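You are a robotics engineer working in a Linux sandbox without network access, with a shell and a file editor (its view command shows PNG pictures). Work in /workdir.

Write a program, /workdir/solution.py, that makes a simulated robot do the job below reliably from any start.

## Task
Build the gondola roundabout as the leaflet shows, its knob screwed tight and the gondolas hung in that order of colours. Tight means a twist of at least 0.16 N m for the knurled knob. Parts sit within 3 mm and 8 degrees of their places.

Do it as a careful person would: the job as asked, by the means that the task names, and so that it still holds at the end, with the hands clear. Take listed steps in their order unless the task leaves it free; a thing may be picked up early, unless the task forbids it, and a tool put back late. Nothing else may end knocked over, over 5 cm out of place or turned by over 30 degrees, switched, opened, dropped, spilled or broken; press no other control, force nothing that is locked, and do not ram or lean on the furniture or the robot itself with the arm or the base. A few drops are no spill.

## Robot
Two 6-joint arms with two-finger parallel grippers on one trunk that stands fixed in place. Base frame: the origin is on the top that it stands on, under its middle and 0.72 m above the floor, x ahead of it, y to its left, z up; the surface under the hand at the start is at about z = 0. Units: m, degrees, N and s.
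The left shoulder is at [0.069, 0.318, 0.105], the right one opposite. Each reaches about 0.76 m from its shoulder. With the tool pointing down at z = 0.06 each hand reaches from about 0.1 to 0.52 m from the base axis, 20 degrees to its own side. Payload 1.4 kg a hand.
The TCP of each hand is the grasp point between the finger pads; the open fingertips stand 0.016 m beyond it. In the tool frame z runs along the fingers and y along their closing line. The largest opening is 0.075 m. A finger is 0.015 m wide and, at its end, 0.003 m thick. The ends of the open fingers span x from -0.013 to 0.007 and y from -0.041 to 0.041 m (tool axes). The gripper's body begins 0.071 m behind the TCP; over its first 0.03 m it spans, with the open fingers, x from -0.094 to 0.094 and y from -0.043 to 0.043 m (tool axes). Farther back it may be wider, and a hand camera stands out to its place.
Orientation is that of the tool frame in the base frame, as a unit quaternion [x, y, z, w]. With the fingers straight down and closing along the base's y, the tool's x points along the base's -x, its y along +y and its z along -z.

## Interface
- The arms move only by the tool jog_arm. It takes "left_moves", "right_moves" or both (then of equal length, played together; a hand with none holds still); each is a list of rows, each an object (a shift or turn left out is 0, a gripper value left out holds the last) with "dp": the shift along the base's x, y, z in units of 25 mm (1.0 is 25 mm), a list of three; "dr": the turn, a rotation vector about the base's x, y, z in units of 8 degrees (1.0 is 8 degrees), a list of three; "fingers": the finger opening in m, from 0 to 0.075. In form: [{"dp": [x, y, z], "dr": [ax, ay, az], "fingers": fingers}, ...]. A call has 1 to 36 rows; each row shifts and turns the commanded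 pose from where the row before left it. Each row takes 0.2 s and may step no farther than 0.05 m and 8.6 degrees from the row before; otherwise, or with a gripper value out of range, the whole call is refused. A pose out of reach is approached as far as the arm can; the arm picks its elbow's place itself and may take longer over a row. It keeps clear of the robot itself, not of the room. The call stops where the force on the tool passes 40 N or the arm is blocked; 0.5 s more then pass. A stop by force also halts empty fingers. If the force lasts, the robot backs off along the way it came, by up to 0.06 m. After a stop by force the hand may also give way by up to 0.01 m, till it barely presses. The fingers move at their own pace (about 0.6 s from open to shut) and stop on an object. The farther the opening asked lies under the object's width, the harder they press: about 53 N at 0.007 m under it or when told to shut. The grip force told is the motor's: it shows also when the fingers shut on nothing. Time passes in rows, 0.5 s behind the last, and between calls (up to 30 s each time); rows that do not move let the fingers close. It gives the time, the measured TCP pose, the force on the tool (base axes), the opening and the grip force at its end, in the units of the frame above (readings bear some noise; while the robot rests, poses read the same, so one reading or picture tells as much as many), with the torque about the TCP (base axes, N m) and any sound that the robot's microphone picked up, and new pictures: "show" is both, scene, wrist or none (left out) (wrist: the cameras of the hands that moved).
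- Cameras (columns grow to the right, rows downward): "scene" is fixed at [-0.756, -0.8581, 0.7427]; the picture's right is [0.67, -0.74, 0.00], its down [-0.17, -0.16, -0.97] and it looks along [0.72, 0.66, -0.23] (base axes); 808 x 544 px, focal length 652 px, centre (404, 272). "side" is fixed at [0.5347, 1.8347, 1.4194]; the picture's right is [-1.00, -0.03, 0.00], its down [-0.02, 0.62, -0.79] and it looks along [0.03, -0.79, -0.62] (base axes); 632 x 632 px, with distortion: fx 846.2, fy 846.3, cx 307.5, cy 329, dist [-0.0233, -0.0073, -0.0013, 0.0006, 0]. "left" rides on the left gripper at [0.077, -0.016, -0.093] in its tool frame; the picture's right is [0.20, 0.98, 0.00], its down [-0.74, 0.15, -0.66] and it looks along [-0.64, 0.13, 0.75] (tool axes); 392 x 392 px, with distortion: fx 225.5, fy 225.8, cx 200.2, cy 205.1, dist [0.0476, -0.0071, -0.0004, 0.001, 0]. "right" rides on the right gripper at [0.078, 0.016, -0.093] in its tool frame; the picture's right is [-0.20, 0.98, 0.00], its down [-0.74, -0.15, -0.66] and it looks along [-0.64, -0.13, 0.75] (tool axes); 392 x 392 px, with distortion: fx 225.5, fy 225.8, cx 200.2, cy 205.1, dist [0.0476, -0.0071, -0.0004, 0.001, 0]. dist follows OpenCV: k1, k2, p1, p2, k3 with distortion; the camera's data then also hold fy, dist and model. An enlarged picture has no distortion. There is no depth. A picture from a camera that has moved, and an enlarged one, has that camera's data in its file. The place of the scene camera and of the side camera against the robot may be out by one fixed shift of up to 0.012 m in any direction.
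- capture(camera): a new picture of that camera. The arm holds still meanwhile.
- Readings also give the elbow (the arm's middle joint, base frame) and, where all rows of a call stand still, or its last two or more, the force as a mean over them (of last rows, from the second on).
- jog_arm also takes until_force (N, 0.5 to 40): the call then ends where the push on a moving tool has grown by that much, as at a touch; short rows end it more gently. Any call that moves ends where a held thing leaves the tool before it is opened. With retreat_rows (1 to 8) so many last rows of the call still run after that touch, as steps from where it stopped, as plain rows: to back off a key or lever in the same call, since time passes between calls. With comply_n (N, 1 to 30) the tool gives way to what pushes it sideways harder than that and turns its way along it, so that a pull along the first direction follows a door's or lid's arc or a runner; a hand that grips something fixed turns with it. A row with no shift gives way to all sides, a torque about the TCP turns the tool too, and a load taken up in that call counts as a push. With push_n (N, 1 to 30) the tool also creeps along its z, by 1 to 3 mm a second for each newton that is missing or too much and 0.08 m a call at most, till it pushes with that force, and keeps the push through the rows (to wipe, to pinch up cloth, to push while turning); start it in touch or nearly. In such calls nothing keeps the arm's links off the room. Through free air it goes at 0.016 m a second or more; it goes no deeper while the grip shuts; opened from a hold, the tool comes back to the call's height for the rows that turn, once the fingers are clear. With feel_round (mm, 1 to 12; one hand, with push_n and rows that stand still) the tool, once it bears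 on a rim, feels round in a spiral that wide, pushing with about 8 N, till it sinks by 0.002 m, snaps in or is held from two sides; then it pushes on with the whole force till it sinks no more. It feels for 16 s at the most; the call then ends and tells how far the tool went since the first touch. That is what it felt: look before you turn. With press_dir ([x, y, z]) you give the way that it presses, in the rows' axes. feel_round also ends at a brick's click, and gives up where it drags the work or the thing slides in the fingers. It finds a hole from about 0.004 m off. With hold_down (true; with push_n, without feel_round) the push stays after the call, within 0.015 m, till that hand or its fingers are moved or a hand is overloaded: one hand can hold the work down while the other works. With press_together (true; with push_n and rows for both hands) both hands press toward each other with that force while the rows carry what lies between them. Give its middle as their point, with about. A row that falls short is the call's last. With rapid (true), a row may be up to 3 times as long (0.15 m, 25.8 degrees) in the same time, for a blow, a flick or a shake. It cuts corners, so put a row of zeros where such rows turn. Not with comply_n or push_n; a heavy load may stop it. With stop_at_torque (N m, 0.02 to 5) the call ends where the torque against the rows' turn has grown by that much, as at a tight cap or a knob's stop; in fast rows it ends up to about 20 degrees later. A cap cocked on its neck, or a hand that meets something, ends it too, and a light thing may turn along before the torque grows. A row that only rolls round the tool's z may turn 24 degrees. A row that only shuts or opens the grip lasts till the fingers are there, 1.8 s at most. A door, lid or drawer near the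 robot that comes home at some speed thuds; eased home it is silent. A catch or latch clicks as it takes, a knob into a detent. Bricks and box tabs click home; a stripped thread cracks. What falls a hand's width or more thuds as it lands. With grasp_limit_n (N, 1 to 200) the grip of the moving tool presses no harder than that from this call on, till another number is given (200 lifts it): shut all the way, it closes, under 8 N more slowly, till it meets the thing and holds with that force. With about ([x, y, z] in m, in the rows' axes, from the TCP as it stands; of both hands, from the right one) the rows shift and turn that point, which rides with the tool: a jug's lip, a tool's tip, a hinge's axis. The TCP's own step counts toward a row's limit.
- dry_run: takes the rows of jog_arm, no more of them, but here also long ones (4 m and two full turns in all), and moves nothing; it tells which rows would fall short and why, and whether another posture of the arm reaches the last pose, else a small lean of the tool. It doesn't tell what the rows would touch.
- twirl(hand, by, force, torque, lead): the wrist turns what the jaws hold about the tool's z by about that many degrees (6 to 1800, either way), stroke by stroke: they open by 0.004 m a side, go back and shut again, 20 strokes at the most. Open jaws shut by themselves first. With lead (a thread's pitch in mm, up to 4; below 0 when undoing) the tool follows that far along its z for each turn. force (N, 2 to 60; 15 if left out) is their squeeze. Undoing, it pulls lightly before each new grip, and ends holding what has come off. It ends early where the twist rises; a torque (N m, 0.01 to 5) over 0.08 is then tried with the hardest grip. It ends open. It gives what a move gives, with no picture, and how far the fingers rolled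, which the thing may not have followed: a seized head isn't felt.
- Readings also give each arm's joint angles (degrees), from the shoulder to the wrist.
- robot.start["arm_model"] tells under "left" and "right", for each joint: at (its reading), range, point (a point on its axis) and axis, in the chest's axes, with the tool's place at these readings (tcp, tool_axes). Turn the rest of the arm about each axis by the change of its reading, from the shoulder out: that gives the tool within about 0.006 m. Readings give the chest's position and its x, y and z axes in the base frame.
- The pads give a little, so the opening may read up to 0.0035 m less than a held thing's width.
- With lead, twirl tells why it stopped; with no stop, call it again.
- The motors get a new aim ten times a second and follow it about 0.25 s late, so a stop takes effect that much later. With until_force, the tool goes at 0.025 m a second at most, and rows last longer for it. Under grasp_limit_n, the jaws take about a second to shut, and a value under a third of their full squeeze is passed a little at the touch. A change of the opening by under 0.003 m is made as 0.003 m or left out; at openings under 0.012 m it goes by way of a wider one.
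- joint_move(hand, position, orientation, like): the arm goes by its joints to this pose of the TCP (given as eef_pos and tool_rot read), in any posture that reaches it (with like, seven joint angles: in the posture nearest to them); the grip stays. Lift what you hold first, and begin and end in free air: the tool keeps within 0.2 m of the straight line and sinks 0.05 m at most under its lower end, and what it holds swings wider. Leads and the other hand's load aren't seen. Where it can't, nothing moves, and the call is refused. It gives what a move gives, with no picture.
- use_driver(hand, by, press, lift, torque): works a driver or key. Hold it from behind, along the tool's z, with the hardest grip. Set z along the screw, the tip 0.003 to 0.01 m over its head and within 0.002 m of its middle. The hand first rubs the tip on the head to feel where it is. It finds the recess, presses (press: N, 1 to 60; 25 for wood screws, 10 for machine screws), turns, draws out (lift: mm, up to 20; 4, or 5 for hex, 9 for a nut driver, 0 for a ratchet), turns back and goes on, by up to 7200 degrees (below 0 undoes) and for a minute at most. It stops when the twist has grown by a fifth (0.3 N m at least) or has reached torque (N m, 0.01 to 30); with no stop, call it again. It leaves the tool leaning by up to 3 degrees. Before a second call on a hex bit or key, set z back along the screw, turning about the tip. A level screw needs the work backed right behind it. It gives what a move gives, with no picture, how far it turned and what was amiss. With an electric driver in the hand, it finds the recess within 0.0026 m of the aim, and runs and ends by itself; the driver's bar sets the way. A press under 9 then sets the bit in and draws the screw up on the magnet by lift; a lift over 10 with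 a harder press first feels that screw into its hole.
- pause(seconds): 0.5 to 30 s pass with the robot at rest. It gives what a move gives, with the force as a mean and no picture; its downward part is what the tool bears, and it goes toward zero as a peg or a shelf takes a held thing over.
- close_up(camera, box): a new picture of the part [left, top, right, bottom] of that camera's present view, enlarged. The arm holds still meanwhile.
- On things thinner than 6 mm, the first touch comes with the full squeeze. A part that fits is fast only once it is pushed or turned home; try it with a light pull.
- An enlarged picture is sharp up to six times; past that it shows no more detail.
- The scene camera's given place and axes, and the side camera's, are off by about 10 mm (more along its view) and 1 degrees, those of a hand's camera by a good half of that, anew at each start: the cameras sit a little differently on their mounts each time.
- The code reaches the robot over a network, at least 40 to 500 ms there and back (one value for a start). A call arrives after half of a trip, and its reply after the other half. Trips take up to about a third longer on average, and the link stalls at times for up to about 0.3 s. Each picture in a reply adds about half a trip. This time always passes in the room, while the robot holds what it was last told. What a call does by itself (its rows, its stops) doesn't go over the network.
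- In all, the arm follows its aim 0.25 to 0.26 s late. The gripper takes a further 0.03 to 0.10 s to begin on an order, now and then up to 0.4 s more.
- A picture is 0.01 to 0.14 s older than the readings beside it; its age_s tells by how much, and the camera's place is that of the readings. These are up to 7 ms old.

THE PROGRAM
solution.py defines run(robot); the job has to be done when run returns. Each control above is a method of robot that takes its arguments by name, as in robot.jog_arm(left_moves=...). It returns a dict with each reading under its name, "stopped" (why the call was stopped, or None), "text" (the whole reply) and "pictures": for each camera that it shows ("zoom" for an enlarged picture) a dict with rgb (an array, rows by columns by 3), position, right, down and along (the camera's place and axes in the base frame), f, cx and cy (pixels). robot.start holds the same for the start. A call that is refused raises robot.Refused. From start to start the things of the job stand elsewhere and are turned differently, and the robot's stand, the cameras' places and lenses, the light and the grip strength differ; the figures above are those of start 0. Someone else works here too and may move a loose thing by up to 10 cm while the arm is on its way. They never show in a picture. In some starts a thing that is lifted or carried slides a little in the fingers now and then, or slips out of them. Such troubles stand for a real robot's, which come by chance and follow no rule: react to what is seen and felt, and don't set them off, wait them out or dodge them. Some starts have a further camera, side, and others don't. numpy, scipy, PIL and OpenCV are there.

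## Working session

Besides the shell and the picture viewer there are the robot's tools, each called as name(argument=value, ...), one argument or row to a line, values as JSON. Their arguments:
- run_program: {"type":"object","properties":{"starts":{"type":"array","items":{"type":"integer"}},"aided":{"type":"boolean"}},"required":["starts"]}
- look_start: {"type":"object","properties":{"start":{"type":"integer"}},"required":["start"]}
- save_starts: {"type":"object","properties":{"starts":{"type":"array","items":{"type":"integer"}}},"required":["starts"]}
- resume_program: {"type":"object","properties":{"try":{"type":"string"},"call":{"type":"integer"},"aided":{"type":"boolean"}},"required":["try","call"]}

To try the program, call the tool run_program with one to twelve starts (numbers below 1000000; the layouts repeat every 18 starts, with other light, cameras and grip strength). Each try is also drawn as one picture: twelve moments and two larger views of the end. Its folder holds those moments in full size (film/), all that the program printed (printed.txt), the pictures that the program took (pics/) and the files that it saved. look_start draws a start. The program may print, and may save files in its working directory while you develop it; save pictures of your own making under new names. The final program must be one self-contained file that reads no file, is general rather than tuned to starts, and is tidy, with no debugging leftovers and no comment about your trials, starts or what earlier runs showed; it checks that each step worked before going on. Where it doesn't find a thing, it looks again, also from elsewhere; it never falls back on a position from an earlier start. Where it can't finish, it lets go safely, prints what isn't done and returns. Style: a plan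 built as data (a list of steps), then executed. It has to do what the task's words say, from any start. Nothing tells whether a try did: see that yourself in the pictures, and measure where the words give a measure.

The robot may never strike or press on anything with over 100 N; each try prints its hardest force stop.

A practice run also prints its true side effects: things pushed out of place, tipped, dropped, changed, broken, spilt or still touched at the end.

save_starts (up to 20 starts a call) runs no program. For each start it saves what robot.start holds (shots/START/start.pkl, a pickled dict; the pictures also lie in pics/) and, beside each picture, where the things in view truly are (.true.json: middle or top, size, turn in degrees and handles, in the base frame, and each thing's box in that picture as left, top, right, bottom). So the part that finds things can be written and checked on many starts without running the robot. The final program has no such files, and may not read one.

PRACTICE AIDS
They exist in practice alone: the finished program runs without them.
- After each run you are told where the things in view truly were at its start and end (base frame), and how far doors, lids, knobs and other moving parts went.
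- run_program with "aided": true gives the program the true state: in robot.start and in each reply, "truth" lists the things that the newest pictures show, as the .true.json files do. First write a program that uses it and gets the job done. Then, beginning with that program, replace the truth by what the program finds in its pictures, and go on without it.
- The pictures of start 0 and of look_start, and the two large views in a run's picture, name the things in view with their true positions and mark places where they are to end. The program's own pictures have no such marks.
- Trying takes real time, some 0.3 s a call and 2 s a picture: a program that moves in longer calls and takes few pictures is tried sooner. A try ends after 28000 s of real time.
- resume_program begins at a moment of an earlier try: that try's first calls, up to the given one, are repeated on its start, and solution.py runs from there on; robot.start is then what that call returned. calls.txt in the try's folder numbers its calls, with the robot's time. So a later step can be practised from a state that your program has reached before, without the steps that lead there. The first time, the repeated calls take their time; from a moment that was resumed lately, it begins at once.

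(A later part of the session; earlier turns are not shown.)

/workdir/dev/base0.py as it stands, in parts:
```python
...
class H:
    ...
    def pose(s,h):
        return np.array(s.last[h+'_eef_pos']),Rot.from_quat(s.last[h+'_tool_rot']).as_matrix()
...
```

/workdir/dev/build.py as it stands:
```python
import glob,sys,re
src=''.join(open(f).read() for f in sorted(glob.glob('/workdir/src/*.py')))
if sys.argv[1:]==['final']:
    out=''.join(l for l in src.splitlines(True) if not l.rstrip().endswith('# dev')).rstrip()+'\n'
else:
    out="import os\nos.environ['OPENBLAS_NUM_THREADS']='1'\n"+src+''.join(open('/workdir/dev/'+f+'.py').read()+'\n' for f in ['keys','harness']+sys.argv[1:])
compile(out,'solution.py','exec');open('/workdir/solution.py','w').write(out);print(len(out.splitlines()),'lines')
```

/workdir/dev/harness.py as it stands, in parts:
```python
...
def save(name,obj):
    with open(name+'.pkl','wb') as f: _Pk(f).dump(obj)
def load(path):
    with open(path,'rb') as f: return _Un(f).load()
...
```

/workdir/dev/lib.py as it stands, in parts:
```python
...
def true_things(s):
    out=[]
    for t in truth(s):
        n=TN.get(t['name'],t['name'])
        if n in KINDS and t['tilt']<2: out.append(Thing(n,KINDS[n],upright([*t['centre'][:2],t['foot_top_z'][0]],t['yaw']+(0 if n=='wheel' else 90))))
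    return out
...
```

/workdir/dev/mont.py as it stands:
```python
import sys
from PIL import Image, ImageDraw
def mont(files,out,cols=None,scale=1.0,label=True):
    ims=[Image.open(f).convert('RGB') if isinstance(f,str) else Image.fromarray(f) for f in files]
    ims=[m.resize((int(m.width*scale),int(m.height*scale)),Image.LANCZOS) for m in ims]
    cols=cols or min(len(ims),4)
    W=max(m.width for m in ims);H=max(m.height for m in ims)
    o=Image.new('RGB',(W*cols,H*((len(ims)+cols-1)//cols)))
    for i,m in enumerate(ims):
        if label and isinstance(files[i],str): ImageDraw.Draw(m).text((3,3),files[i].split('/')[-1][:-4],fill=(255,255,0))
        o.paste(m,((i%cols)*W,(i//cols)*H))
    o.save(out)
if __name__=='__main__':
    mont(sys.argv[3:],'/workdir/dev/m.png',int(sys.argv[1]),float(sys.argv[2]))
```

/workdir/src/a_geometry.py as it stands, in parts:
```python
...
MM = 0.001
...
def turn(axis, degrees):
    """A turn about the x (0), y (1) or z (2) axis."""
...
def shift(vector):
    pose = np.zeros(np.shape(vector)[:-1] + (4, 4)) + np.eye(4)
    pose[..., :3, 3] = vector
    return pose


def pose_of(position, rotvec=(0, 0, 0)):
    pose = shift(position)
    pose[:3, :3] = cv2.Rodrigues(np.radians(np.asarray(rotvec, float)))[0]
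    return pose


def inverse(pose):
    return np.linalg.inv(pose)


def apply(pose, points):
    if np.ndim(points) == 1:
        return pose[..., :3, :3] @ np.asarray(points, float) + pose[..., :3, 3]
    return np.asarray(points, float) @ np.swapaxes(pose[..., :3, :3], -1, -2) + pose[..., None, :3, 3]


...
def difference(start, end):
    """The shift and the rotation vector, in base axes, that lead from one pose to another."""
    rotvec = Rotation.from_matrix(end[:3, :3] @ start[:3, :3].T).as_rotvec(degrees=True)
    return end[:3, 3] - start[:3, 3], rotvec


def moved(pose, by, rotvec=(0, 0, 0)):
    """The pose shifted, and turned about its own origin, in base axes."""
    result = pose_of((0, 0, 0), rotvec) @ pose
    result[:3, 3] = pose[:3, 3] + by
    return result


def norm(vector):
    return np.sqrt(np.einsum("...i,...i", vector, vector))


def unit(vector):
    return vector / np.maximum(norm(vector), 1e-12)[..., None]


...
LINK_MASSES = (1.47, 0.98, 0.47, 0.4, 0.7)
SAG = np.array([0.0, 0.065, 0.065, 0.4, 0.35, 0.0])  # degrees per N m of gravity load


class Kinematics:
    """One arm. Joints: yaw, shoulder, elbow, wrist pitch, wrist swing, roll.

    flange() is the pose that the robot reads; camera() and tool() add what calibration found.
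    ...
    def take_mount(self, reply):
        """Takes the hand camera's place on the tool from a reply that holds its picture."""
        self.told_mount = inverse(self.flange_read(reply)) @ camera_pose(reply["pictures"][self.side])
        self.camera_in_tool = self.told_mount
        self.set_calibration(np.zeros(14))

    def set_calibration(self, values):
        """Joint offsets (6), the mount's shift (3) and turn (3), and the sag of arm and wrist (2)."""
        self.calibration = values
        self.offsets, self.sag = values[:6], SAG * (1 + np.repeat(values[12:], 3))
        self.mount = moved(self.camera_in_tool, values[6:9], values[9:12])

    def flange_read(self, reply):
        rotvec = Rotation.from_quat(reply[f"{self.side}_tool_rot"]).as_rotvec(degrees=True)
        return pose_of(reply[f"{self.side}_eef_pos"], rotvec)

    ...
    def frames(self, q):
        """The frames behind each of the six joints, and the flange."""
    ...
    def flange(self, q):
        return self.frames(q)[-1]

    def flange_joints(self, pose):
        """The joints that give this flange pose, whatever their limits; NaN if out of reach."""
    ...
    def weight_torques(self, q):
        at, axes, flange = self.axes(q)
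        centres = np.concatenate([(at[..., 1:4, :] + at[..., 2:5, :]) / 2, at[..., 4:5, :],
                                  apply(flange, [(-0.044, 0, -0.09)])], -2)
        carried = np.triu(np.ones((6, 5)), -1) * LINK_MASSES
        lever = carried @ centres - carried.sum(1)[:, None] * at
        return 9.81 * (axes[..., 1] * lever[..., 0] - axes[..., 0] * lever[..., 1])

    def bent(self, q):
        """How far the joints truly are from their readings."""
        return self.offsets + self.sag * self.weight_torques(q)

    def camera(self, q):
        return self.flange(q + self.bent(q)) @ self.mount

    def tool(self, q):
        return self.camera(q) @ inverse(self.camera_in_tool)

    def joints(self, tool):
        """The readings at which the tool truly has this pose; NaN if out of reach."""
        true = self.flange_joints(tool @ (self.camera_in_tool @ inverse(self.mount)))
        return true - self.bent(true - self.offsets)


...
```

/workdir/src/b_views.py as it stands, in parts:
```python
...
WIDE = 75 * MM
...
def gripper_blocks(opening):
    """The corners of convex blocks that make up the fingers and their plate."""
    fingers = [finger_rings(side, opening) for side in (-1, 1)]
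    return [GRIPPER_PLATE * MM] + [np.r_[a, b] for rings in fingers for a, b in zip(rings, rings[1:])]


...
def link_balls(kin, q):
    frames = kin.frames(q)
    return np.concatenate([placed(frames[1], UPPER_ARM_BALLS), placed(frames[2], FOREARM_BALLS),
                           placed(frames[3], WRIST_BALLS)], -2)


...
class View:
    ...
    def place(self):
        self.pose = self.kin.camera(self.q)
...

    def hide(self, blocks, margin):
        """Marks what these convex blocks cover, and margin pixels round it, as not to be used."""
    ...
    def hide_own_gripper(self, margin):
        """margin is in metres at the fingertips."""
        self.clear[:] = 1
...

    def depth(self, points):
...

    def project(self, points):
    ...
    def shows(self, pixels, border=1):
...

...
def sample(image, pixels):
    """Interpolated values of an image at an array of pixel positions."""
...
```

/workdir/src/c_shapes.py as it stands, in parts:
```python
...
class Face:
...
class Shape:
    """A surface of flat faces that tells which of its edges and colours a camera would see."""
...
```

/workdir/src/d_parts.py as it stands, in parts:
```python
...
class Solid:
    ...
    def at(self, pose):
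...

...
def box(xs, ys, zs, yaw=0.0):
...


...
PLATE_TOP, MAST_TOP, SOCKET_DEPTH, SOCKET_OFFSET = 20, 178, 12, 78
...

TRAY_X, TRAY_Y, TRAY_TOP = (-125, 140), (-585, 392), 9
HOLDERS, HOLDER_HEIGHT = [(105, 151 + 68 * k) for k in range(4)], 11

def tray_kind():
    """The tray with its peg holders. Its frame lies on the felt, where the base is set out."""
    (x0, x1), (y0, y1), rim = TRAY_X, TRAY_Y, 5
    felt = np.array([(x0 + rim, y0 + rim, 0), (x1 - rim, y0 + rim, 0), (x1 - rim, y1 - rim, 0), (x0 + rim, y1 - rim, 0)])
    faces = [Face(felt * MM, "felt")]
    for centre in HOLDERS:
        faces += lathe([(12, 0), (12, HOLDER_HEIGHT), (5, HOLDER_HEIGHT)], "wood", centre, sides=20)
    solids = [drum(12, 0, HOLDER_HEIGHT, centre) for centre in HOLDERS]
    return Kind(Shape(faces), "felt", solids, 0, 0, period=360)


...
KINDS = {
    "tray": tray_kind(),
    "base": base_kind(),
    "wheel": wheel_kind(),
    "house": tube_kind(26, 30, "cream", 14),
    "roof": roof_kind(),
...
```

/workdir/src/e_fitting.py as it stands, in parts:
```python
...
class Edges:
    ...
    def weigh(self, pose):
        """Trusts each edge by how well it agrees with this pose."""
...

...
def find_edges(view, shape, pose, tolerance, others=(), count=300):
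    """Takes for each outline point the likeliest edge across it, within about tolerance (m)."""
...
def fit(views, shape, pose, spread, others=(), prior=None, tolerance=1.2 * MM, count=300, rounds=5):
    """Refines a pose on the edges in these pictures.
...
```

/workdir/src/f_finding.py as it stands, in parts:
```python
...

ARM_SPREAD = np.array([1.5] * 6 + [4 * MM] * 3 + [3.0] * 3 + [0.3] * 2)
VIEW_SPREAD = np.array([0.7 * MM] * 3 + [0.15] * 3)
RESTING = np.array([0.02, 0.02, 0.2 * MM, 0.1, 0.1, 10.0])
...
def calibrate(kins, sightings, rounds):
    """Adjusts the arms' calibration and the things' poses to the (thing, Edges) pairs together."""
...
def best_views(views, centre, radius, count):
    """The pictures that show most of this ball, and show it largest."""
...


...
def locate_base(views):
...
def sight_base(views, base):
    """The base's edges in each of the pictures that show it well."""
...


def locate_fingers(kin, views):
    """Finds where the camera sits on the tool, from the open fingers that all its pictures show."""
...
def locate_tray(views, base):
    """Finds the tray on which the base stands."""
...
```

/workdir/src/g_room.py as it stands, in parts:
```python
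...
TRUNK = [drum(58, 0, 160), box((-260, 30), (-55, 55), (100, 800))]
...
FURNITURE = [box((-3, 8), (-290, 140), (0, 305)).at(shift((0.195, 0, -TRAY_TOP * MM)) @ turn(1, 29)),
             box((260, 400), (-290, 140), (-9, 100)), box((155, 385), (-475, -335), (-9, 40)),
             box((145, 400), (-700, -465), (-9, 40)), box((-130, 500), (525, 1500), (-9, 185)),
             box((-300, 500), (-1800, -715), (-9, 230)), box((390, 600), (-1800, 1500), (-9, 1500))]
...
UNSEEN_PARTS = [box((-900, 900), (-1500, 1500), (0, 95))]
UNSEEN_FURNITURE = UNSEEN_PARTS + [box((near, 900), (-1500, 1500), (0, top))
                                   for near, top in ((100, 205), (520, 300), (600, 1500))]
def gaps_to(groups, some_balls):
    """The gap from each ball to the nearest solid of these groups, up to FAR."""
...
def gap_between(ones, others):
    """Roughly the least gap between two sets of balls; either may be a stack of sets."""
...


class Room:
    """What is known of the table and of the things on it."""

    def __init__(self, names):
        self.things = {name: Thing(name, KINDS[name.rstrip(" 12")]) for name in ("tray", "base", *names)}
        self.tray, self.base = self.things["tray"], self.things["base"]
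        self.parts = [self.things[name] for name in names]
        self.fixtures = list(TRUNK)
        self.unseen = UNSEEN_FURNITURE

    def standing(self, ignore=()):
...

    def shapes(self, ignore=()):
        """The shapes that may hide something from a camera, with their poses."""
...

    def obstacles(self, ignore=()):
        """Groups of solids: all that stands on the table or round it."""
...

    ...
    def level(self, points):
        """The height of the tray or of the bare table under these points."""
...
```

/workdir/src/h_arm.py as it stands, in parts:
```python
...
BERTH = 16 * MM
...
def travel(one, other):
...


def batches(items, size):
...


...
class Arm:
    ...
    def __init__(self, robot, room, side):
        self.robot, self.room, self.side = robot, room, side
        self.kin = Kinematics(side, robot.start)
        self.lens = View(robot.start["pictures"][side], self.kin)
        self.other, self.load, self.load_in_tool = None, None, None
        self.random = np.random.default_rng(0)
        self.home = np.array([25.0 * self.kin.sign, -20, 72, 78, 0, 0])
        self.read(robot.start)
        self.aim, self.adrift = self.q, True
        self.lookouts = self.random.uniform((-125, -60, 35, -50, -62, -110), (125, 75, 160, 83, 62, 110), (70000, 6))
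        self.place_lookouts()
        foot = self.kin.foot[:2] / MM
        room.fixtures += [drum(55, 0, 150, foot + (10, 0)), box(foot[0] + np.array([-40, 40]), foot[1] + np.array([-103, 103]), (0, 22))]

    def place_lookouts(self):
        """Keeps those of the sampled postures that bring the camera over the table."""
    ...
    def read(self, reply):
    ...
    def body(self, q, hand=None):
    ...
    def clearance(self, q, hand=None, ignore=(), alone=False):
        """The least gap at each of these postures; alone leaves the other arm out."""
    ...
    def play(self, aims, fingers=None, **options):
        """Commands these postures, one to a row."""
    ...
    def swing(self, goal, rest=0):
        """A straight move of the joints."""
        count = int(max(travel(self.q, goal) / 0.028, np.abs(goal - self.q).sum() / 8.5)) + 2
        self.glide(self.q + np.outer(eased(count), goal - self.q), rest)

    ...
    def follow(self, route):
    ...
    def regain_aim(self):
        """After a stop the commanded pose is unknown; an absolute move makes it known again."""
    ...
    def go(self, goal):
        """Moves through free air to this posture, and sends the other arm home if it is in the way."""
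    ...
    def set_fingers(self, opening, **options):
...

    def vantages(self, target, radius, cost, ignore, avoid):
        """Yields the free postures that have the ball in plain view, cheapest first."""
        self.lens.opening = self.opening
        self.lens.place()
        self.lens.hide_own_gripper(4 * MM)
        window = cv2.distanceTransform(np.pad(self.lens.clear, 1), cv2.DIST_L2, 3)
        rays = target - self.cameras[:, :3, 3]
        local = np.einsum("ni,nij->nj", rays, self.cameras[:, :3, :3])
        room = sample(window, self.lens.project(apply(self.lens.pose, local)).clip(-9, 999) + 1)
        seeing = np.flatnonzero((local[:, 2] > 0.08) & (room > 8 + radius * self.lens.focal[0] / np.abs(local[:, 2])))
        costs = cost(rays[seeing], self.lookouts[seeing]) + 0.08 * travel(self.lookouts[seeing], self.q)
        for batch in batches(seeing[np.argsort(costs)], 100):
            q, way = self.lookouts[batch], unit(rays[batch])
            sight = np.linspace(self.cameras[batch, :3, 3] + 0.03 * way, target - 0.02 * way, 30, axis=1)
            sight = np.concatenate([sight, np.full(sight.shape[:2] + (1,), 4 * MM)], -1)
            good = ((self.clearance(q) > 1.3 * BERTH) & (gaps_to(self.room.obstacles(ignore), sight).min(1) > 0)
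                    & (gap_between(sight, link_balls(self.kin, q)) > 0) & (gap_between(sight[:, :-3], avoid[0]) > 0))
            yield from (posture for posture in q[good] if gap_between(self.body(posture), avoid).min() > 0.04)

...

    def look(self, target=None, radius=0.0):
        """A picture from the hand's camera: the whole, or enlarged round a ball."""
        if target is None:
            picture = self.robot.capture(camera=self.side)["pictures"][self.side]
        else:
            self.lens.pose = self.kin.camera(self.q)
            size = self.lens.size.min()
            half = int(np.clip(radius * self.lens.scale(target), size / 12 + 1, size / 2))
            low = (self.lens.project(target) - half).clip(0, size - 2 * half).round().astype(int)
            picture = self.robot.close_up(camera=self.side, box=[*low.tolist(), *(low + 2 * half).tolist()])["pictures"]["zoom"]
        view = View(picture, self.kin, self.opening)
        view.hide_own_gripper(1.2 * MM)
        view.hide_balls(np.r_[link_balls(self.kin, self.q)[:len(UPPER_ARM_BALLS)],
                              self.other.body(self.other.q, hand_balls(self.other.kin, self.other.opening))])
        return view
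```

View /workdir/dev/m.png

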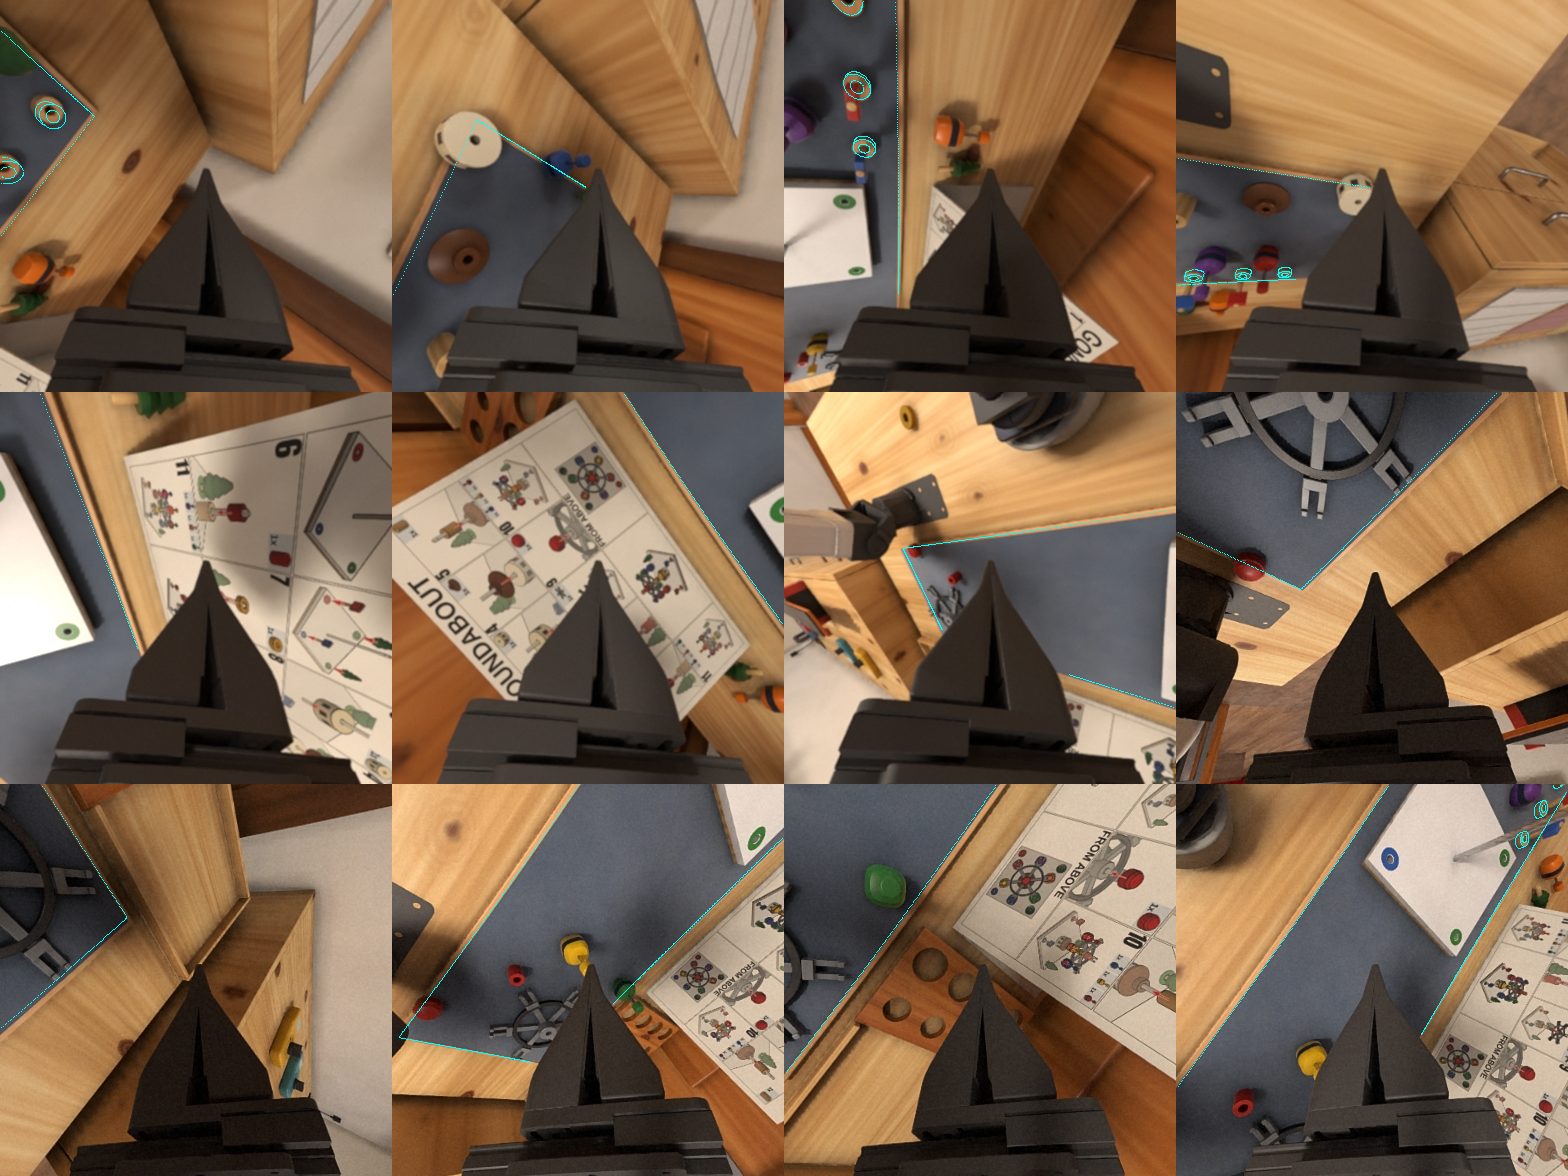

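```bash
cd /workdir; python3 - <<'E'
p='src/d_parts.py';s=open(p).read()
s=s.replace("TRAY_X, TRAY_Y, TRAY_TOP = (-125, 140), (-585, 392), 9","TRAY_X, TRAY_Y, TRAY_TOP = (-129, 147), (-591, 390), 9").replace("(105, 151 + 68 * k) for k in range(4)], 11","(105, 151.4 + 68 * k) for k in range(4)], 10").replace("(5, HOLDER_HEIGHT)","(5.7, HOLDER_HEIGHT)")
open(p,'w').write(s)
E
cd dev; cat > t12.py <<'E'
from lib import *
D={}
for s in (0,5):
    S=load(f'cal{s}.pkl');V=[v for v in S.views if v.dist is not None];base=S.room.base;TT=true_things(s);B=[t for t in TT if t.name=='base'][0].pose
    both=Shape([Face(c,col) for k in ('base','tray') for c,col in zip(KINDS[k].shape.corners,KINDS[k].shape.colours)])
    for v in V:
        f=fit([v],base.kind.shape,base.pose,(.01,.01,.01,1,1,1),tolerance=.002,count=600)
        if f.score>.6 and f.shown>.6:
            C=B@inverse(f.pose)@v.pose;D.setdefault((s,v.kin.side),[v.kin,[]])[1].append((v.q,C@inverse(v.kin.camera_in_tool)))
save('toolerr',D)
for key,(k,L) in D.items():
    print(key)
    for q,T in L:
        F=k.flange(q);dp,dr=difference(F,T);Rz=turn(2,q[0])[:3,:3];print(q.round(),'base',(dp*1000).round(1),dr.round(1),'arm',(dp@Rz*1000).round(1),(dr@Rz).round(1),'tool',(dp@F[:3,:3]*1000).round(1),(dr@F[:3,:3]).round(1))
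E
python3 t12.py
```

```text
(0, 'left')
[   1.  -18.   88.   82.   16. -107.] base [-4.1 -0.3 -0.3] [ 1.7  0.7 -1.8] arm [-4.1 -0.3 -0.3] [ 1.7  0.7 -1.8] tool [-1.3  3.5 -1.8] [ 0.2 -0.6  2.5]
[ 15. -27.  97.  82. -31. -70.] base [-3.2  1.2 -1.5] [ 1.9 -0.6 -1.7] arm [-2.8  1.9 -1.5] [ 1.7 -1.1 -1.7] tool [-0.5  3.5 -1. ] [-0.5 -0.5  2.5]
[-46. -50. 141.  51.  51. 102.] base [-2.1 -3.3  3. ] [ 3.  -0.4 -0.9] arm [ 0.9 -3.7  3. ] [ 2.3  1.8 -0.9] tool [-0.4  2.7 -4.1] [-0.2  1.4  2.8]
[ 12. -17. 102.  70. -10. 104.] base [-0.8 -1.2  0.8] [ 2.  -0.2 -2.1] arm [-1.1 -1.   0.8] [ 2.  -0.6 -2.1] tool [-1.3 -0.3 -1. ] [0.1 0.9 2.8]
[-38.   4. 108.  75.  43.  59.] base [ 2.3 -4.7  2.6] [ 1.8  0.3 -2.1] arm [ 4.7 -2.3  2.6] [ 1.2  1.3 -2.1] tool [-1.8  4.  -3.9] [-1.1  1.1  2.3]
[-41.  -4. 108.  79.  39. -30.] base [-0.2 -3.3  4.2] [ 2.   0.2 -2.1] arm [ 2.  -2.6  4.2] [ 1.3  1.5 -2.1] tool [-1.9 -0.3 -5. ] [-1.2 -0.8  2.5]
[-22. -43. 130.  51.  14. -66.] base [-3.  -0.6 -1.5] [ 2.9 -0.3 -1.5] arm [-2.6 -1.7 -1.5] [ 2.8  0.8 -1.5] tool [ 2.5  2.1 -1. ] [-0.5 -1.   3.1]
[ 30. -35. 120.  60. -10.  48.] base [-3.1 -0.  -0.8] [ 1.9  0.6 -1.6] arm [-2.8  1.5 -0.8] [ 1.9 -0.4 -1.6] tool [ 2.8 -1.1 -1.2] [-0.4  0.5  2.5]
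[ 76. -19. 113.  83. -48. -27.] base [-4.9 -3.2 -4.9] [ 1.5  0.4 -2.1] arm [-4.3  4.  -4.9] [ 0.7 -1.4 -2.1] tool [1.3 7.5 0.2] [-0.9  0.3  2.5]
(0, 'right')
[ 50.  -0.  78.  72.   3. -90.] base [-1.7  3.6  0.5] [-1.  -2.   2.8] arm [1.7 3.6 0.5] [-2.2 -0.5  2.8] tool [-3.5 -1.7  0.6] [ 0.3  0.5 -3.6]
[50.  0. 81. 59. 13. 96.] base [-2.7  0.8 -3.2] [-2.  -2.7  2.2] arm [-1.1  2.6 -3.2] [-3.4 -0.2  2.2] tool [ 1.8 -3.1  2.3] [ 0.5 -1.3 -3.8]
[ 79.  42.  44.  46. -12.  10.] base [-0.4  1.6 -8.9] [-2.  -3.4  2.1] arm [ 1.5  0.7 -8.9] [-3.7  1.4  2.1] tool [5.9 1.1 6.8] [ 0.9  0.4 -4.4]
[ 53.  14. 120. -42.  24. -92.] base [-4.8  2.2 -4. ] [-1.4 -3.7  0.7] arm [-1.1  5.2 -4. ] [-3.8 -1.1  0.7] tool [-5.3  3.8  1.2] [-0.5 -0.6 -4. ]
[ 61.  -9. 147. -49.   3. 100.] base [-3.8  1.5 -7.9] [-2.7 -3.7 -0.3] arm [-0.5  4.  -7.9] [-4.5  0.6 -0.3] tool [ 2.6 -8.5 -0.5] [ 0.8 -0.4 -4.5]
[50. 38. 73.  5. 49. 40.] base [-1.8  2.  -8.5] [-0.3 -3.8  0.5] arm [ 0.4  2.6 -8.5] [-3.1 -2.2  0.5] tool [ 5.  -5.8  4.5] [ 1.2  0.1 -3.6]
[ 46.  23.  81.  34.  55. -43.] base [-0.   2.5 -5.3] [ 0.6 -3.3  1.2] arm [ 1.8  1.8 -5.3] [-1.9 -2.8  1.2] tool [ 3.8 -0.8  4.4] [ 0.3  0.6 -3.5]
[ 71.  22.  94. -10.   4.  62.] base [ -3.8   1.3 -11.4] [-2.1 -4.1  0.7] arm [ -0.    4.1 -11.4] [-4.6  0.6  0.7] tool [ 8.5 -7.9  3.5] [ 1.1 -0.1 -4.5]
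[ 59.   7.  83.  76.   1. -90.] base [-0.4  3.9 -1. ] [-0.4 -1.3  3.1] arm [ 3.1  2.3 -1. ] [-1.3 -0.3  3.1] tool [-2.3 -2.8  1.8] [ 0.3  0.5 -3.3]
(5, 'left')
[ 15. -28.  97.  81. -32. -70.] base [-6.1  4.4  4. ] [ 1.8 -2.6  0.6] arm [-4.8  5.8  4. ] [ 1.1 -3.   0.6] tool [-1.   2.7 -8. ] [ 1.9 -2.   1.6]
[-99. -40. 140.  71.  58.  31.] base [-12.2  -8.5   1.8] [-3.3 -1.5  1.6] arm [ 10.4 -10.7   1.8] [ 2.  -3.   1.6] tool [-11.9   0.7  -9.1] [-2.2  0.7 -3.2]
[-86. -47. 129.  69.  32. -42.] base [ -8.  -12.2   6.5] [-3.5 -1.3  1. ] arm [11.6 -8.8  6.5] [ 1.1 -3.6  1. ] tool [ -4.8 -14.5  -4.7] [ 0.9 -3.1 -2.2]
[ 37. -31. 125.  66. -25.  91.] base [-8.3 11.4  6.2] [ 3.  -1.9  0.7] arm [ 0.4 14.1  6.2] [ 1.2 -3.4  0.7] tool [ 10.3   2.2 -11.2] [-3.1  1.5  1.2]
[-19. -40. 113.  79.  16.  46.] base [-5.9 -2.3  8.8] [-0.3 -4.5  1. ] arm [-4.8 -4.1  8.8] [ 1.1 -4.3  1. ] tool [ -0.6  -0.9 -10.8] [-4.  -1.7 -1.6]
[-68. -30. 111.  72.  31.  89.] base [-13.2  -8.2   7.9] [-3.  -3.1  0.7] arm [  2.7 -15.3   7.9] [ 1.8 -4.   0.7] tool [-10.1   5.8 -12.9] [-3.5  1.9 -1.9]
[-76. -20. 118.  70.  54.  69.] base [-14.6  -8.2   4.1] [-3.4 -2.7  0.2] arm [  4.4 -16.1   4.1] [ 1.8 -3.9  0.2] tool [ -8.2   2.3 -14.9] [-2.9  0.8 -3.1]
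[ -6. -18. 111.  75.   0.  33.] base [-1.5 -0.1  3.2] [ 1.2 -3.9  0.6] arm [-1.5 -0.2  3.2] [ 1.6 -3.8  0.6] tool [ 0.5 -0.6 -3.5] [-3.5 -2.2 -0.2]
[ 13.  18.  67.  82.  -3. 102.] base [-5.6  7.3 13.1] [ 2.7 -3.9  1.2] arm [-3.7  8.4 13.1] [ 1.7 -4.5  1.2] tool [  7.3  -2.  -14.1] [-4.   2.8 -0.5]
(5, 'right')
[ 51.  -0.  78.  73.   3. -90.] base [-8.6  9.   8.9] [ 3.5 -1.7  0.9] arm [ 1.5 12.3  8.9] [ 0.9 -3.8  0.9] tool [-12.8  -5.7  -6.3] [ 3.7 -1.2 -0.6]
[50.  0. 81. 59. 13. 96.] base [-8.   6.1 11.8] [ 2.4 -2.2  0.6] arm [-0.4 10.1 11.8] [-0.1 -3.3  0.6] tool [12.7  5.8 -6.8] [-3.   0.6 -1.3]
[ 50. -19. 151. -25.  25. -93.] base [-12.8   0.3  14.3] [ 2.7 -3.   1.1] arm [-8.  10.  14.3] [-0.5 -4.   1.1] tool [-13.4 -12.2  -6.4] [ 3.3 -0.7 -2.4]
[ 37. -20. 158. -38.  51.  83.] base [-17.1  -5.8  11.4] [ 1.8 -3.8  0.8] arm [-17.2   5.7  11.4] [-0.9 -4.1  0.8] tool [17.2 10.2 -7.6] [-1.9  0.4 -3.8]
[ 40.  30.  74.  49.  47. -19.] base [-3.   3.7  6. ] [ 3.5 -2.9 -0. ] arm [0.1 4.7 6. ] [ 0.8 -4.5 -0. ] tool [-5.   5.8 -0.3] [ 0.4 -3.4 -3. ]
[42. 47. 43. 73. 39. 63.] base [-3.3  2.2  4.1] [ 3.2 -2.8  0.1] arm [-1.   3.9  4.1] [ 0.5 -4.2  0.1] tool [ 4.9  2.8 -0.9] [-3.2 -1.  -2.6]
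[ 69.   1. 102.  46. -18.  18.] base [-11.1  10.7   5.6] [ 3.  -0.6  0.8] arm [ 6.  14.2  5.6] [ 0.5 -3.   0.8] tool [-3.8 14.8 -5.8] [-1.7 -2.6  0.5]
[ 74.   5. 104.  20. -19. -70.] base [-11.    8.2   7.2] [ 3.1 -0.6  1.4] arm [ 4.8 12.8  7.2] [ 0.3 -3.1  1.4] tool [-14.   -4.1  -5.1] [ 2.6 -2.2  0.4]
[ 42.  42.  46.  63.  45. -86.] base [-5.   4.6  9.9] [ 3.5 -2.6  0.8] arm [-0.7  6.8  9.9] [ 0.8 -4.3  0.8] tool [-11.3  -3.5  -1.6] [ 2.8 -1.3 -3.2]
[ 40. -22. 122.  55.  27.  81.] base [-8.6  4.3 13.3] [ 2.6 -2.5  0.4] arm [-3.9  8.8 13.3] [ 0.4 -3.6  0.4] tool [13.6  4.3 -8.2] [-3.1  0.  -1.8]
```

```bash
cd /workdir/dev; cat > t13.py <<'E'
from lib import *
from scipy.optimize import least_squares
D=load('toolerr.pkl')
for name,sp in (('mount',[3]*6+[4]*3+[3]*3+[.3]*2+[1e-3]*3),('base',[3]*6+[.5]*3+[.3]*3+[.3]*2+[15]*3),('both',[3]*6+[4]*3+[1]*3+[.3]*2+[15]*3)):
  sp=np.array(sp)
  for key,(k,L) in D.items():
    def res(x):
        k.set_calibration(np.r_[x[:6],x[6:9]*MM,x[9:14]]);r=[]
        for q,T in L:
            dp,dr=difference(k.tool(q),T);r.append(np.r_[(dp*1000-x[14:])/.7,dr/.15])
        return np.r_[np.ravel(r),x/sp]
    o=least_squares(res,np.zeros(17));r=o.fun[:-17].reshape(-1,6).std(0)*np.repeat([.7,.15],3)
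    print(name,key,round(o.cost),r.round(2),o.x.round(1))
    if name=='base':
        for q in ([0,0,90,88,0,0],[0,26,73.5,81.7,0,0]):
            q=np.array(q,float);print('   ',(difference(k.flange(q),k.flange(q+k.offsets))[0]*1000).round(1),end='')
        print()
E
python3 t13.py
```

```text
mount (0, 'left') 76 [0.91 1.03 0.94 0.33 0.16 0.1 ] [-0.8 -0.3  0.3 -0.5  1.2  1.5 -0.1  0.9 -3.3 -0.   0.1  0.5 -0.3 -0.4 -0.  -0.  -0. ]
mount (0, 'right') 122 [0.97 0.77 1.47 0.1  0.25 0.46] [ 0.6 -0.3 -0.  -0.7 -0.7 -2.6  0.6 -1.1  0.3  0.4 -0.3 -1.2  0.1  0.2 -0.   0.  -0. ]
mount (5, 'left') 690 [3.1  4.92 2.23 0.43 0.24 0.45] [ -0.6  -1.5   3.1  -5.1   1.6  -1.2   0.2  -1.4 -16.6  -0.3   0.4   0.4  -0.9  -0.4  -0.   -0.   -0. ]
mount (5, 'right') 518 [1.99 3.36 2.62 0.57 0.44 0.19] [ 0.9 -2.6  1.3 -4.   0.7  0.4  1.3  0.8 -2.2  0.2 -0.3 -0.4  0.7  0.  -0.   0.  -0. ]
base (0, 'left') 62 [0.52 1.01 1.05 0.33 0.13 0.09] [-0.5 -0.  -0.3 -0.1  1.2  2.2 -0.4 -0.  -0.7 -0.1  0.1  0.1 -0.4 -0.4 -2.  -2.3 -0.3]
    [1.3 3.1 1. ]    [1.5 2.2 1. ]
base (0, 'right') 91 [0.93 0.55 1.25 0.12 0.16 0.46] [ 0.  -0.2 -0.1 -0.7 -0.4 -3.7  0.4  0.5 -0.2  0.3 -0.2 -0.3  0.   0.3 -4.3  2.4 -0. ]
    [ 3.  -4.1  0.5]    [ 3.2 -4.1  0.6]
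base (5, 'left') 155 [1.76 1.3  1.27 0.37 0.3  0.39] [  0.3  -0.8   1.4  -4.3   1.3   0.   -1.1   0.2  -0.8  -0.3   0.3  -0.   -1.3  -0.5 -15.7  -2.5   3.9]
    [12.5  5.2 -4.1]    [12.3  5.8 -3.4]
base (5, 'right') 64 [1.   0.97 1.33 0.14 0.14 0.21] [ -1.    0.1  -0.1  -4.1   1.6  -1.    0.4   0.4  -0.    0.3  -0.3  -0.3  -0.5   0.2 -18.   -1.    3.5]
    [17.9 -0.4 -2.2]    [17.6 -2.3 -3.4]
both (0, 'left') 58 [0.51 0.93 1.01 0.32 0.13 0.09] [-0.5 -0.1 -0.1 -0.1  1.1  2.1 -0.3  0.1 -2.6 -0.1  0.2  0.2 -0.5 -0.5 -0.6 -2.1 -1.5]
both (0, 'right') 88 [0.95 0.54 1.22 0.11 0.16 0.47] [ 0.  -0.3  0.  -0.7 -0.4 -3.6  0.6  0.5 -0.7  0.3 -0.2 -0.4  0.1  0.2 -3.8  3.2 -0.4]
both (5, 'left') 147 [1.75 1.32 1.13 0.37 0.3  0.38] [  0.4  -0.9   1.3  -4.2   1.3   0.1  -1.1   0.2  -2.8  -0.3   0.3   0.   -1.2  -0.5 -14.5  -2.9   2.4]
both (5, 'right') 62 [0.99 1.01 1.31 0.13 0.15 0.21] [ -1.    0.1  -0.1  -4.1   1.6  -1.1   0.5   0.7  -0.1   0.3  -0.3  -0.2  -0.5   0.2 -18.   -0.9   3.5]
```

```bash
cd /workdir/dev; cat > t13.py <<'E'
from lib import *
from scipy.optimize import least_squares
D=load('toolerr.pkl');e=1e-3
def model(k,q,x):
    k.set_calibration(np.r_[x[:6],x[6:9]*MM,x[9:14]]);tq=k.weight_torques(q)
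    qq=q+x[19:25]*(q-[0,0,90,60,0,0])/60+x[25:31]*np.tanh(tq/.1)+x[31:37]*np.cos(np.radians(q-[0,0,90,60,0,0]))
    return pose_of(k.foot+x[14:17]*MM,[x[17],x[18],0])@shift(-k.foot)@k.tool(qq)
for name,ex in (('none',[e]*20),('tilt',[1]*2+[e]*18),('gain',[e]*2+[.5]*6+[e]*12),('lash',[e]*8+[.5]*6+[e]*6),('sincos',[e]*2+[.5]*6+[e]*6+[.5]*6),('tilt+gain',[1]*2+[.5]*6+[e]*12)):
  sp=np.array([3]*6+[.7]*3+[.3]*3+[.3]*2+[15]*3+ex)
  for key,(k,L) in D.items():
    Q=np.array([q for q,T in L])
    def res(x):
        return np.r_[np.ravel([np.concatenate(difference(P,T))/np.repeat([.0007,.15],3) for P,(q,T) in zip(model(k,Q,x),L)]),x/sp]
    o=least_squares(res,np.zeros(37),x_scale=sp);r=o.fun[:-37].reshape(-1,6).std(0)*np.repeat([.7,.15],3)
    print(name,key,round(o.cost),r.round(2),o.x[17:][sp[17:]>e].round(2))
E
python3 t13.py
```

```text
none (0, 'left') 61 [0.52 0.98 1.04 0.32 0.13 0.09] []
none (0, 'right') 90 [0.93 0.54 1.24 0.12 0.16 0.46] []
none (5, 'left') 153 [1.73 1.33 1.23 0.37 0.3  0.39] []
none (5, 'right') 64 [1.   0.98 1.33 0.14 0.14 0.21] []
tilt (0, 'left') 20 [0.51 0.74 0.59 0.11 0.1  0.11] [-0.3 -0.8]
tilt (0, 'right') 28 [0.95 0.62 0.66 0.08 0.13 0.12] [-0.01 -1.28]
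tilt (5, 'left') 132 [1.61 1.27 1.05 0.32 0.3  0.4 ] [ 0.12 -0.51]
tilt (5, 'right') 52 [0.96 0.88 1.18 0.16 0.13 0.16] [-0.47 -0.24]
gain (0, 'left') 42 [0.53 1.08 0.9  0.23 0.09 0.13] [ 0.02 -0.36  0.36  0.54  0.52  0.01]
gain (0, 'right') 72 [0.91 0.45 1.09 0.13 0.12 0.41] [ 0.31  0.19  0.2   0.03  0.38 -0.18]
gain (5, 'left') 125 [1.69 1.25 0.93 0.28 0.3  0.41] [ 0.01 -0.53  0.79  0.38  0.23  0.04]
gain (5, 'right') 54 [0.89 0.82 1.28 0.13 0.09 0.21] [-0.26 -0.25  0.46  0.42 -0.05  0.01]
lash (0, 'left') 46 [0.52 1.12 0.97 0.25 0.09 0.13] [ 0.   -0.11  0.    0.12 -0.28 -0.01]
lash (0, 'right') 90 [0.94 0.53 1.26 0.11 0.17 0.46] [ 0.   -0.05 -0.04  0.02  0.09  0.09]
lash (5, 'left') 149 [1.72 1.29 1.13 0.38 0.27 0.38] [ 0.    0.15  0.07 -0.32 -0.03 -0.02]
lash (5, 'right') 62 [1.   0.99 1.36 0.12 0.12 0.21] [ 0.   -0.02 -0.03 -0.12  0.12  0.  ]
sincos (0, 'left') 37 [0.51 0.88 0.89 0.22 0.09 0.11] [ 0.11 -0.34  0.43  0.53  0.55 -0.02  0.6   0.14  0.12 -0.06 -0.51 -0.24]
sincos (0, 'right') 69 [0.88 0.45 0.98 0.15 0.14 0.39] [ 0.23  0.09  0.21 -0.15  0.53 -0.18 -0.07 -0.   -0.35  0.34  0.48 -0.21]
sincos (5, 'left') 113 [1.54 0.95 0.92 0.26 0.29 0.4 ] [ 0.46 -0.75  0.7   0.38  0.31  0.04 -0.92  0.83 -0.53 -0.2   0.12 -0.05]
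sincos (5, 'right') 50 [0.84 0.81 1.18 0.13 0.08 0.19] [-0.21 -0.01  0.48  0.31 -0.24  0.02  0.11  0.7  -0.07  0.16 -0.71 -0.01]
tilt+gain (0, 'left') 18 [0.51 0.72 0.57 0.11 0.1  0.09] [-0.29 -0.83 -0.09 -0.14  0.12  0.12 -0.06  0.01]
tilt+gain (0, 'right') 22 [0.96 0.47 0.46 0.07 0.11 0.11] [-0.15 -1.15  0.08 -0.04  0.28  0.16  0.09 -0.09]
tilt+gain (5, 'left') 114 [1.63 1.25 0.99 0.25 0.26 0.39] [-0.11 -0.72 -0.15 -0.51  0.41  0.37 -0.64  0.05]
tilt+gain (5, 'right') 41 [0.82 0.68 1.16 0.12 0.07 0.16] [-0.46 -0.27 -0.25 -0.18  0.51  0.47 -0.01  0.01]
```

```bash
cd /workdir && python3 - <<'E'
p='src/a_geometry.py';s=open(p).read()
a=s.index('    def set_calibration');b=s.index('    def flange_read')
s=s[:a]+'''    def set_calibration(self, values):
        """The values are those that ARM_SPREAD lists."""
        self.calibration = values
        stand, self.offsets, mount, sag = np.split(values, (6, 12, 18))
        self.stand = pose_of(self.foot + stand[:3], stand[3:]) @ shift(-self.foot)
        self.mount = moved(self.camera_in_tool, mount[:3], mount[3:])
        self.sag = SAG * (1 + np.repeat(sag, 3))

'''+s[b:]
s=s.replace("np.zeros(14)","np.zeros_like(ARM_SPREAD)").replace("return self.flange(q + self.bent(q)) @ self.mount","return self.stand @ self.flange(q + self.bent(q)) @ self.mount")
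s=s.replace("self.flange_joints(tool @ (self","self.flange_joints(inverse(self.stand) @ tool @ (self")
s=s.replace('''of gravity load
''','''of gravity load
ARM_SPREAD = np.array([10 * MM] * 3 + [0.8, 0.8, 0.1]      # how far off may be: the arm's stand,
                      + [1, 1, 1, 3, 3, 3]                 # its joints,
                      + [0.8 * MM] * 3 + [0.35] * 3        # its camera on the tool,
                      + [0.3] * 2)                         # and the sag of arm and wrist, as a share
''')
open(p,'w').write(s)
p='src/f_finding.py';s=open(p).read()
a=s.index('ARM_SPREAD =');b=s.index('VIEW_SPREAD =');s=s[:a]+s[b:]
open(p,'w').write(s)
p='src/b_views.py';s=open(p).read()
s=s.replace("    frames = kin.frames(q)\n","    frames = [kin.stand @ frame for frame in kin.frames(q + kin.offsets)]\n")
open(p,'w').write(s)
p='src/h_arm.py';s=open(p).read()
a=s.index('    def vantages');b=s.index('    def look(')
s=s[:a]+'''    def sights(self, targets, radius):
        """Yields for each target the rays to it from all lookouts, and which of them have a ball there in the picture."""
        self.lens.opening = self.opening
        self.lens.place()
        self.lens.hide_own_gripper(3 * MM)
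        window = cv2.distanceTransform(np.pad(self.lens.clear, 1), cv2.DIST_L2, 3)
        for target in targets:
            rays = np.float32(target) - self.cameras[:, :3, 3]
            local = np.einsum("ni,nij->nj", rays, self.cameras[:, :3, :3])
            room = sample(window, self.lens.project(apply(self.lens.pose, local)).clip(-9, 999) + 1)
            yield rays, (local[:, 2] > 0.08) & (room * local[:, 2] > 6 * local[:, 2] + radius * self.lens.focal[0])

    def vantages(self, costs, target, ignore, avoid):
        """Yields the lookouts that are free, with nothing between camera and target, cheapest first."""
        for batch in batches(np.argsort(costs)[:np.isfinite(costs).sum()], 100):
            q = self.lookouts[batch]
            good = self.clearance(q) > 1.3 * BERTH
            if target is not None:
                sight = sight_lines(self.cameras[batch, :3, 3], target)
                good &= ((gaps_to(self.room.obstacles(ignore), sight).min(1) > 0)
                         & (gap_between(sight, link_balls(self.kin, q)) > 0) & (gap_between(sight[:, :-3], avoid[0]) > 0))
            yield from (posture for posture in q[good] if gap_between(self.body(posture), avoid).min() > 0.04)

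    def go_to_lookout(self, costs, target=None, ignore=(), avoid=None):
        """Moves to the lookout that costs least; False if none will do. avoid holds postures of the other arm."""
        avoid = self.other.body(np.array([self.other.q]) if avoid is None else avoid)
        for posture in itertools.islice(self.vantages(costs + 0.2 * travel(self.lookouts, self.q), target, ignore, avoid), 4):
            route = self.route(posture)
            if route:
                self.follow(route)
                return True
        return False

'''+s[b:]
s=s.replace("travel(self.q, goal) / 0.028, np.abs(goal - self.q).sum() / 8.5","travel(self.q, goal) / 0.032, norm(goal - self.q) / 6.5")
open(p,'w').write(s)
p='src/g_room.py';s=open(p).read()
s=s.replace('''class Room:''','''def sight_lines(eyes, targets):
    """Small balls along the lines from the eyes to the targets, but for their ends."""
    way = unit(targets - eyes)
    points = np.linspace(eyes + 0.03 * way, targets - 0.02 * way, 30, axis=1)
    return np.concatenate([points, np.full(points.shape[:2] + (1,), 4 * MM)], -1)


class Room:''')
open(p,'w').write(s)
E
sed -i 's/np.zeros(14)/np.zeros(20)/' dev/lib.py dev/t10.py
cat > src/i_survey.py <<'E'
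# ---------------------------------------------------------------- the survey

def grid(xs, ys, z):
    return np.array(list(itertools.product(xs, ys, [z])))


class Surveyor:
    """Looks over the table with both hands' cameras, calibrates the arms and finds the things."""

    def __init__(self, room, arms):
        self.room, self.arms, self.views = room, arms, []
        self.kins = [arm.kin for arm in arms]

    def cover(self, arm, points, need, count, near, variety=0.0):
        """Takes up to count pictures that best show the points that need it, from as near as near (m)."""
        def worth(rays):
            return np.minimum(near / norm(rays), 1) ** 2 * (0.15 - 0.55 * unit(rays)[:, 2])

        promise = np.array([worth(rays) * seen for rays, seen in arm.sights(points, 0.012)], np.float16)
        novelty = np.full(len(arm.lookouts), 90.0)
        for _ in range(count):
            gains = sum(wanted * row.astype(np.float32) for wanted, row in zip(need, promise))
            if not arm.go_to_lookout(-gains / gains.max() * (novelty > 20) - variety * novelty / 90):
                break
            view = arm.look()
            self.views.append(view)
            eye = view.pose[:3, 3]
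            shown = view.shows(view.project(points), 8) & (view.depth(points) > 0.05)
            shown &= gaps_to([self.room.fixtures], sight_lines(eye, points)).min(1) > 0
            need *= 1 - worth(points - eye) * shown
            novelty = np.minimum(novelty, norm(arm.lookouts - arm.q))

    def adjust(self, tolerances):
        """Adjusts the arms' calibration and the things' poses to all the pictures."""
        for tolerance in tolerances:
            sightings = []
            for thing in self.room.standing():
                shape, others = thing.kind.shape, self.room.shapes([thing])
                views = self.views if shape.reach > 0.1 else best_views(self.views, thing.middle, shape.reach, 6)
                found = [find_edges(view, shape, thing.pose, tolerance, others, 500 if shape.reach > 0.1 else 120) for view in views]
                sightings += [(thing, edges.weigh(thing.pose)) for edges in found if len(edges.points) > 30]
            calibrate(self.kins, sightings, 2)

    def raise_hands(self):
        for arm in self.arms:
            arm.swing(np.array([arm.q[0], 0, 62, 80, 0, arm.q[5]]))
            arm.regain_aim()
            arm.play([arm.aim] * 3, WIDE, show="wrist")
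            arm.kin.take_mount(arm.reply)

    def find_bearings(self):
        """From high up, finds the fingers, the base and the tray, and by that the furniture."""
        room, points = self.room, grid(np.arange(0.15, 0.5, 0.06), np.arange(-0.45, 0.5, 0.06), 0.03)
        for arm in self.arms:
            self.cover(arm, points, np.ones(len(points)), 5, 0.5, variety=0.2)
            locate_fingers(arm.kin, [view for view in self.views if view.kin is arm.kin])
            arm.set_fingers(0.0)
            arm.go(arm.home)
        for view in self.views:
            view.place()
            view.hide([apply(view.tool, block) for block in gripper_blocks(view.opening)], 3)
        room.base.pose = locate_base(self.views)
        calibrate(self.kins, sight_base(self.views, room.base), 4)
        room.tray.pose = locate_tray(self.views, room.base)
        room.unseen = UNSEEN_PARTS

    def calibrate_arms(self):
        """Looks at the base from unlike postures, and adjusts the arms' models to the pictures."""
        base = self.room.base
        points = apply(base.pose, np.r_[grid((-90, 0, 90), (-90, 0, 90), PLATE_TOP), [(0, 0, MAST_TOP)] * 2] * MM)
        for arm in self.arms:
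            arm.place_lookouts()
            self.cover(arm, points, np.ones(len(points)), 4, 0.3, variety=0.5)
            arm.go(arm.home)
        calibrate(self.kins, sight_base(self.views, base), 4)
        for view in self.views:
            view.place()
        self.room.tray.pose = locate_tray(self.views, base)
        self.adjust([3 * MM, MM])

    def look_over_table(self):
        points = apply(self.room.tray.pose, grid(np.arange(-0.35, 0.31, 0.05), np.arange(-0.66, 0.5, 0.05), 0.02))
        points = points[(gaps_to([self.room.fixtures], np.c_[points, np.zeros(len(points))]) > 0.01) & (points[:, 0] > -0.1)]
        need = np.where(self.room.level(points) > 0, 1.0, 0.5)
        for arm in self.arms:
            own = norm(points - arm.kin.foot) < norm(points - arm.other.kin.foot) + 0.05
            arm.place_lookouts()
            self.cover(arm, points[own], need[own], 4 + int(8 * own.mean()), 0.25)
            arm.go(arm.home)
        self.adjust([3 * MM, MM, 0.3 * MM])


E
python3 - <<'E'
p='/workdir/src/g_room.py';s=open(p).read()
s=s.replace("        self.fixtures = list(TRUNK)\n        self.unseen = UNSEEN_FURNITURE\n",'''        self.robot = list(TRUNK)
        self.unseen = UNSEEN_FURNITURE

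    @property
    def fixtures(self):
        return self.robot + ([] if self.tray.pose is None else [solid.at(self.tray.pose) for solid in FURNITURE])
''').replace("box((260, 400), (-290, 140), (-9, 100))","box((215, 400), (-290, 130), (-9, 25)), box((260, 400), (-290, 130), (-9, 100))")
open(p,'w').write(s)
p='/workdir/src/h_arm.py';s=open(p).read();s=s.replace("room.fixtures +=","room.robot +=");open(p,'w').write(s)
E
cd dev; python3 build.py x3
```

```text
1544 lines
```

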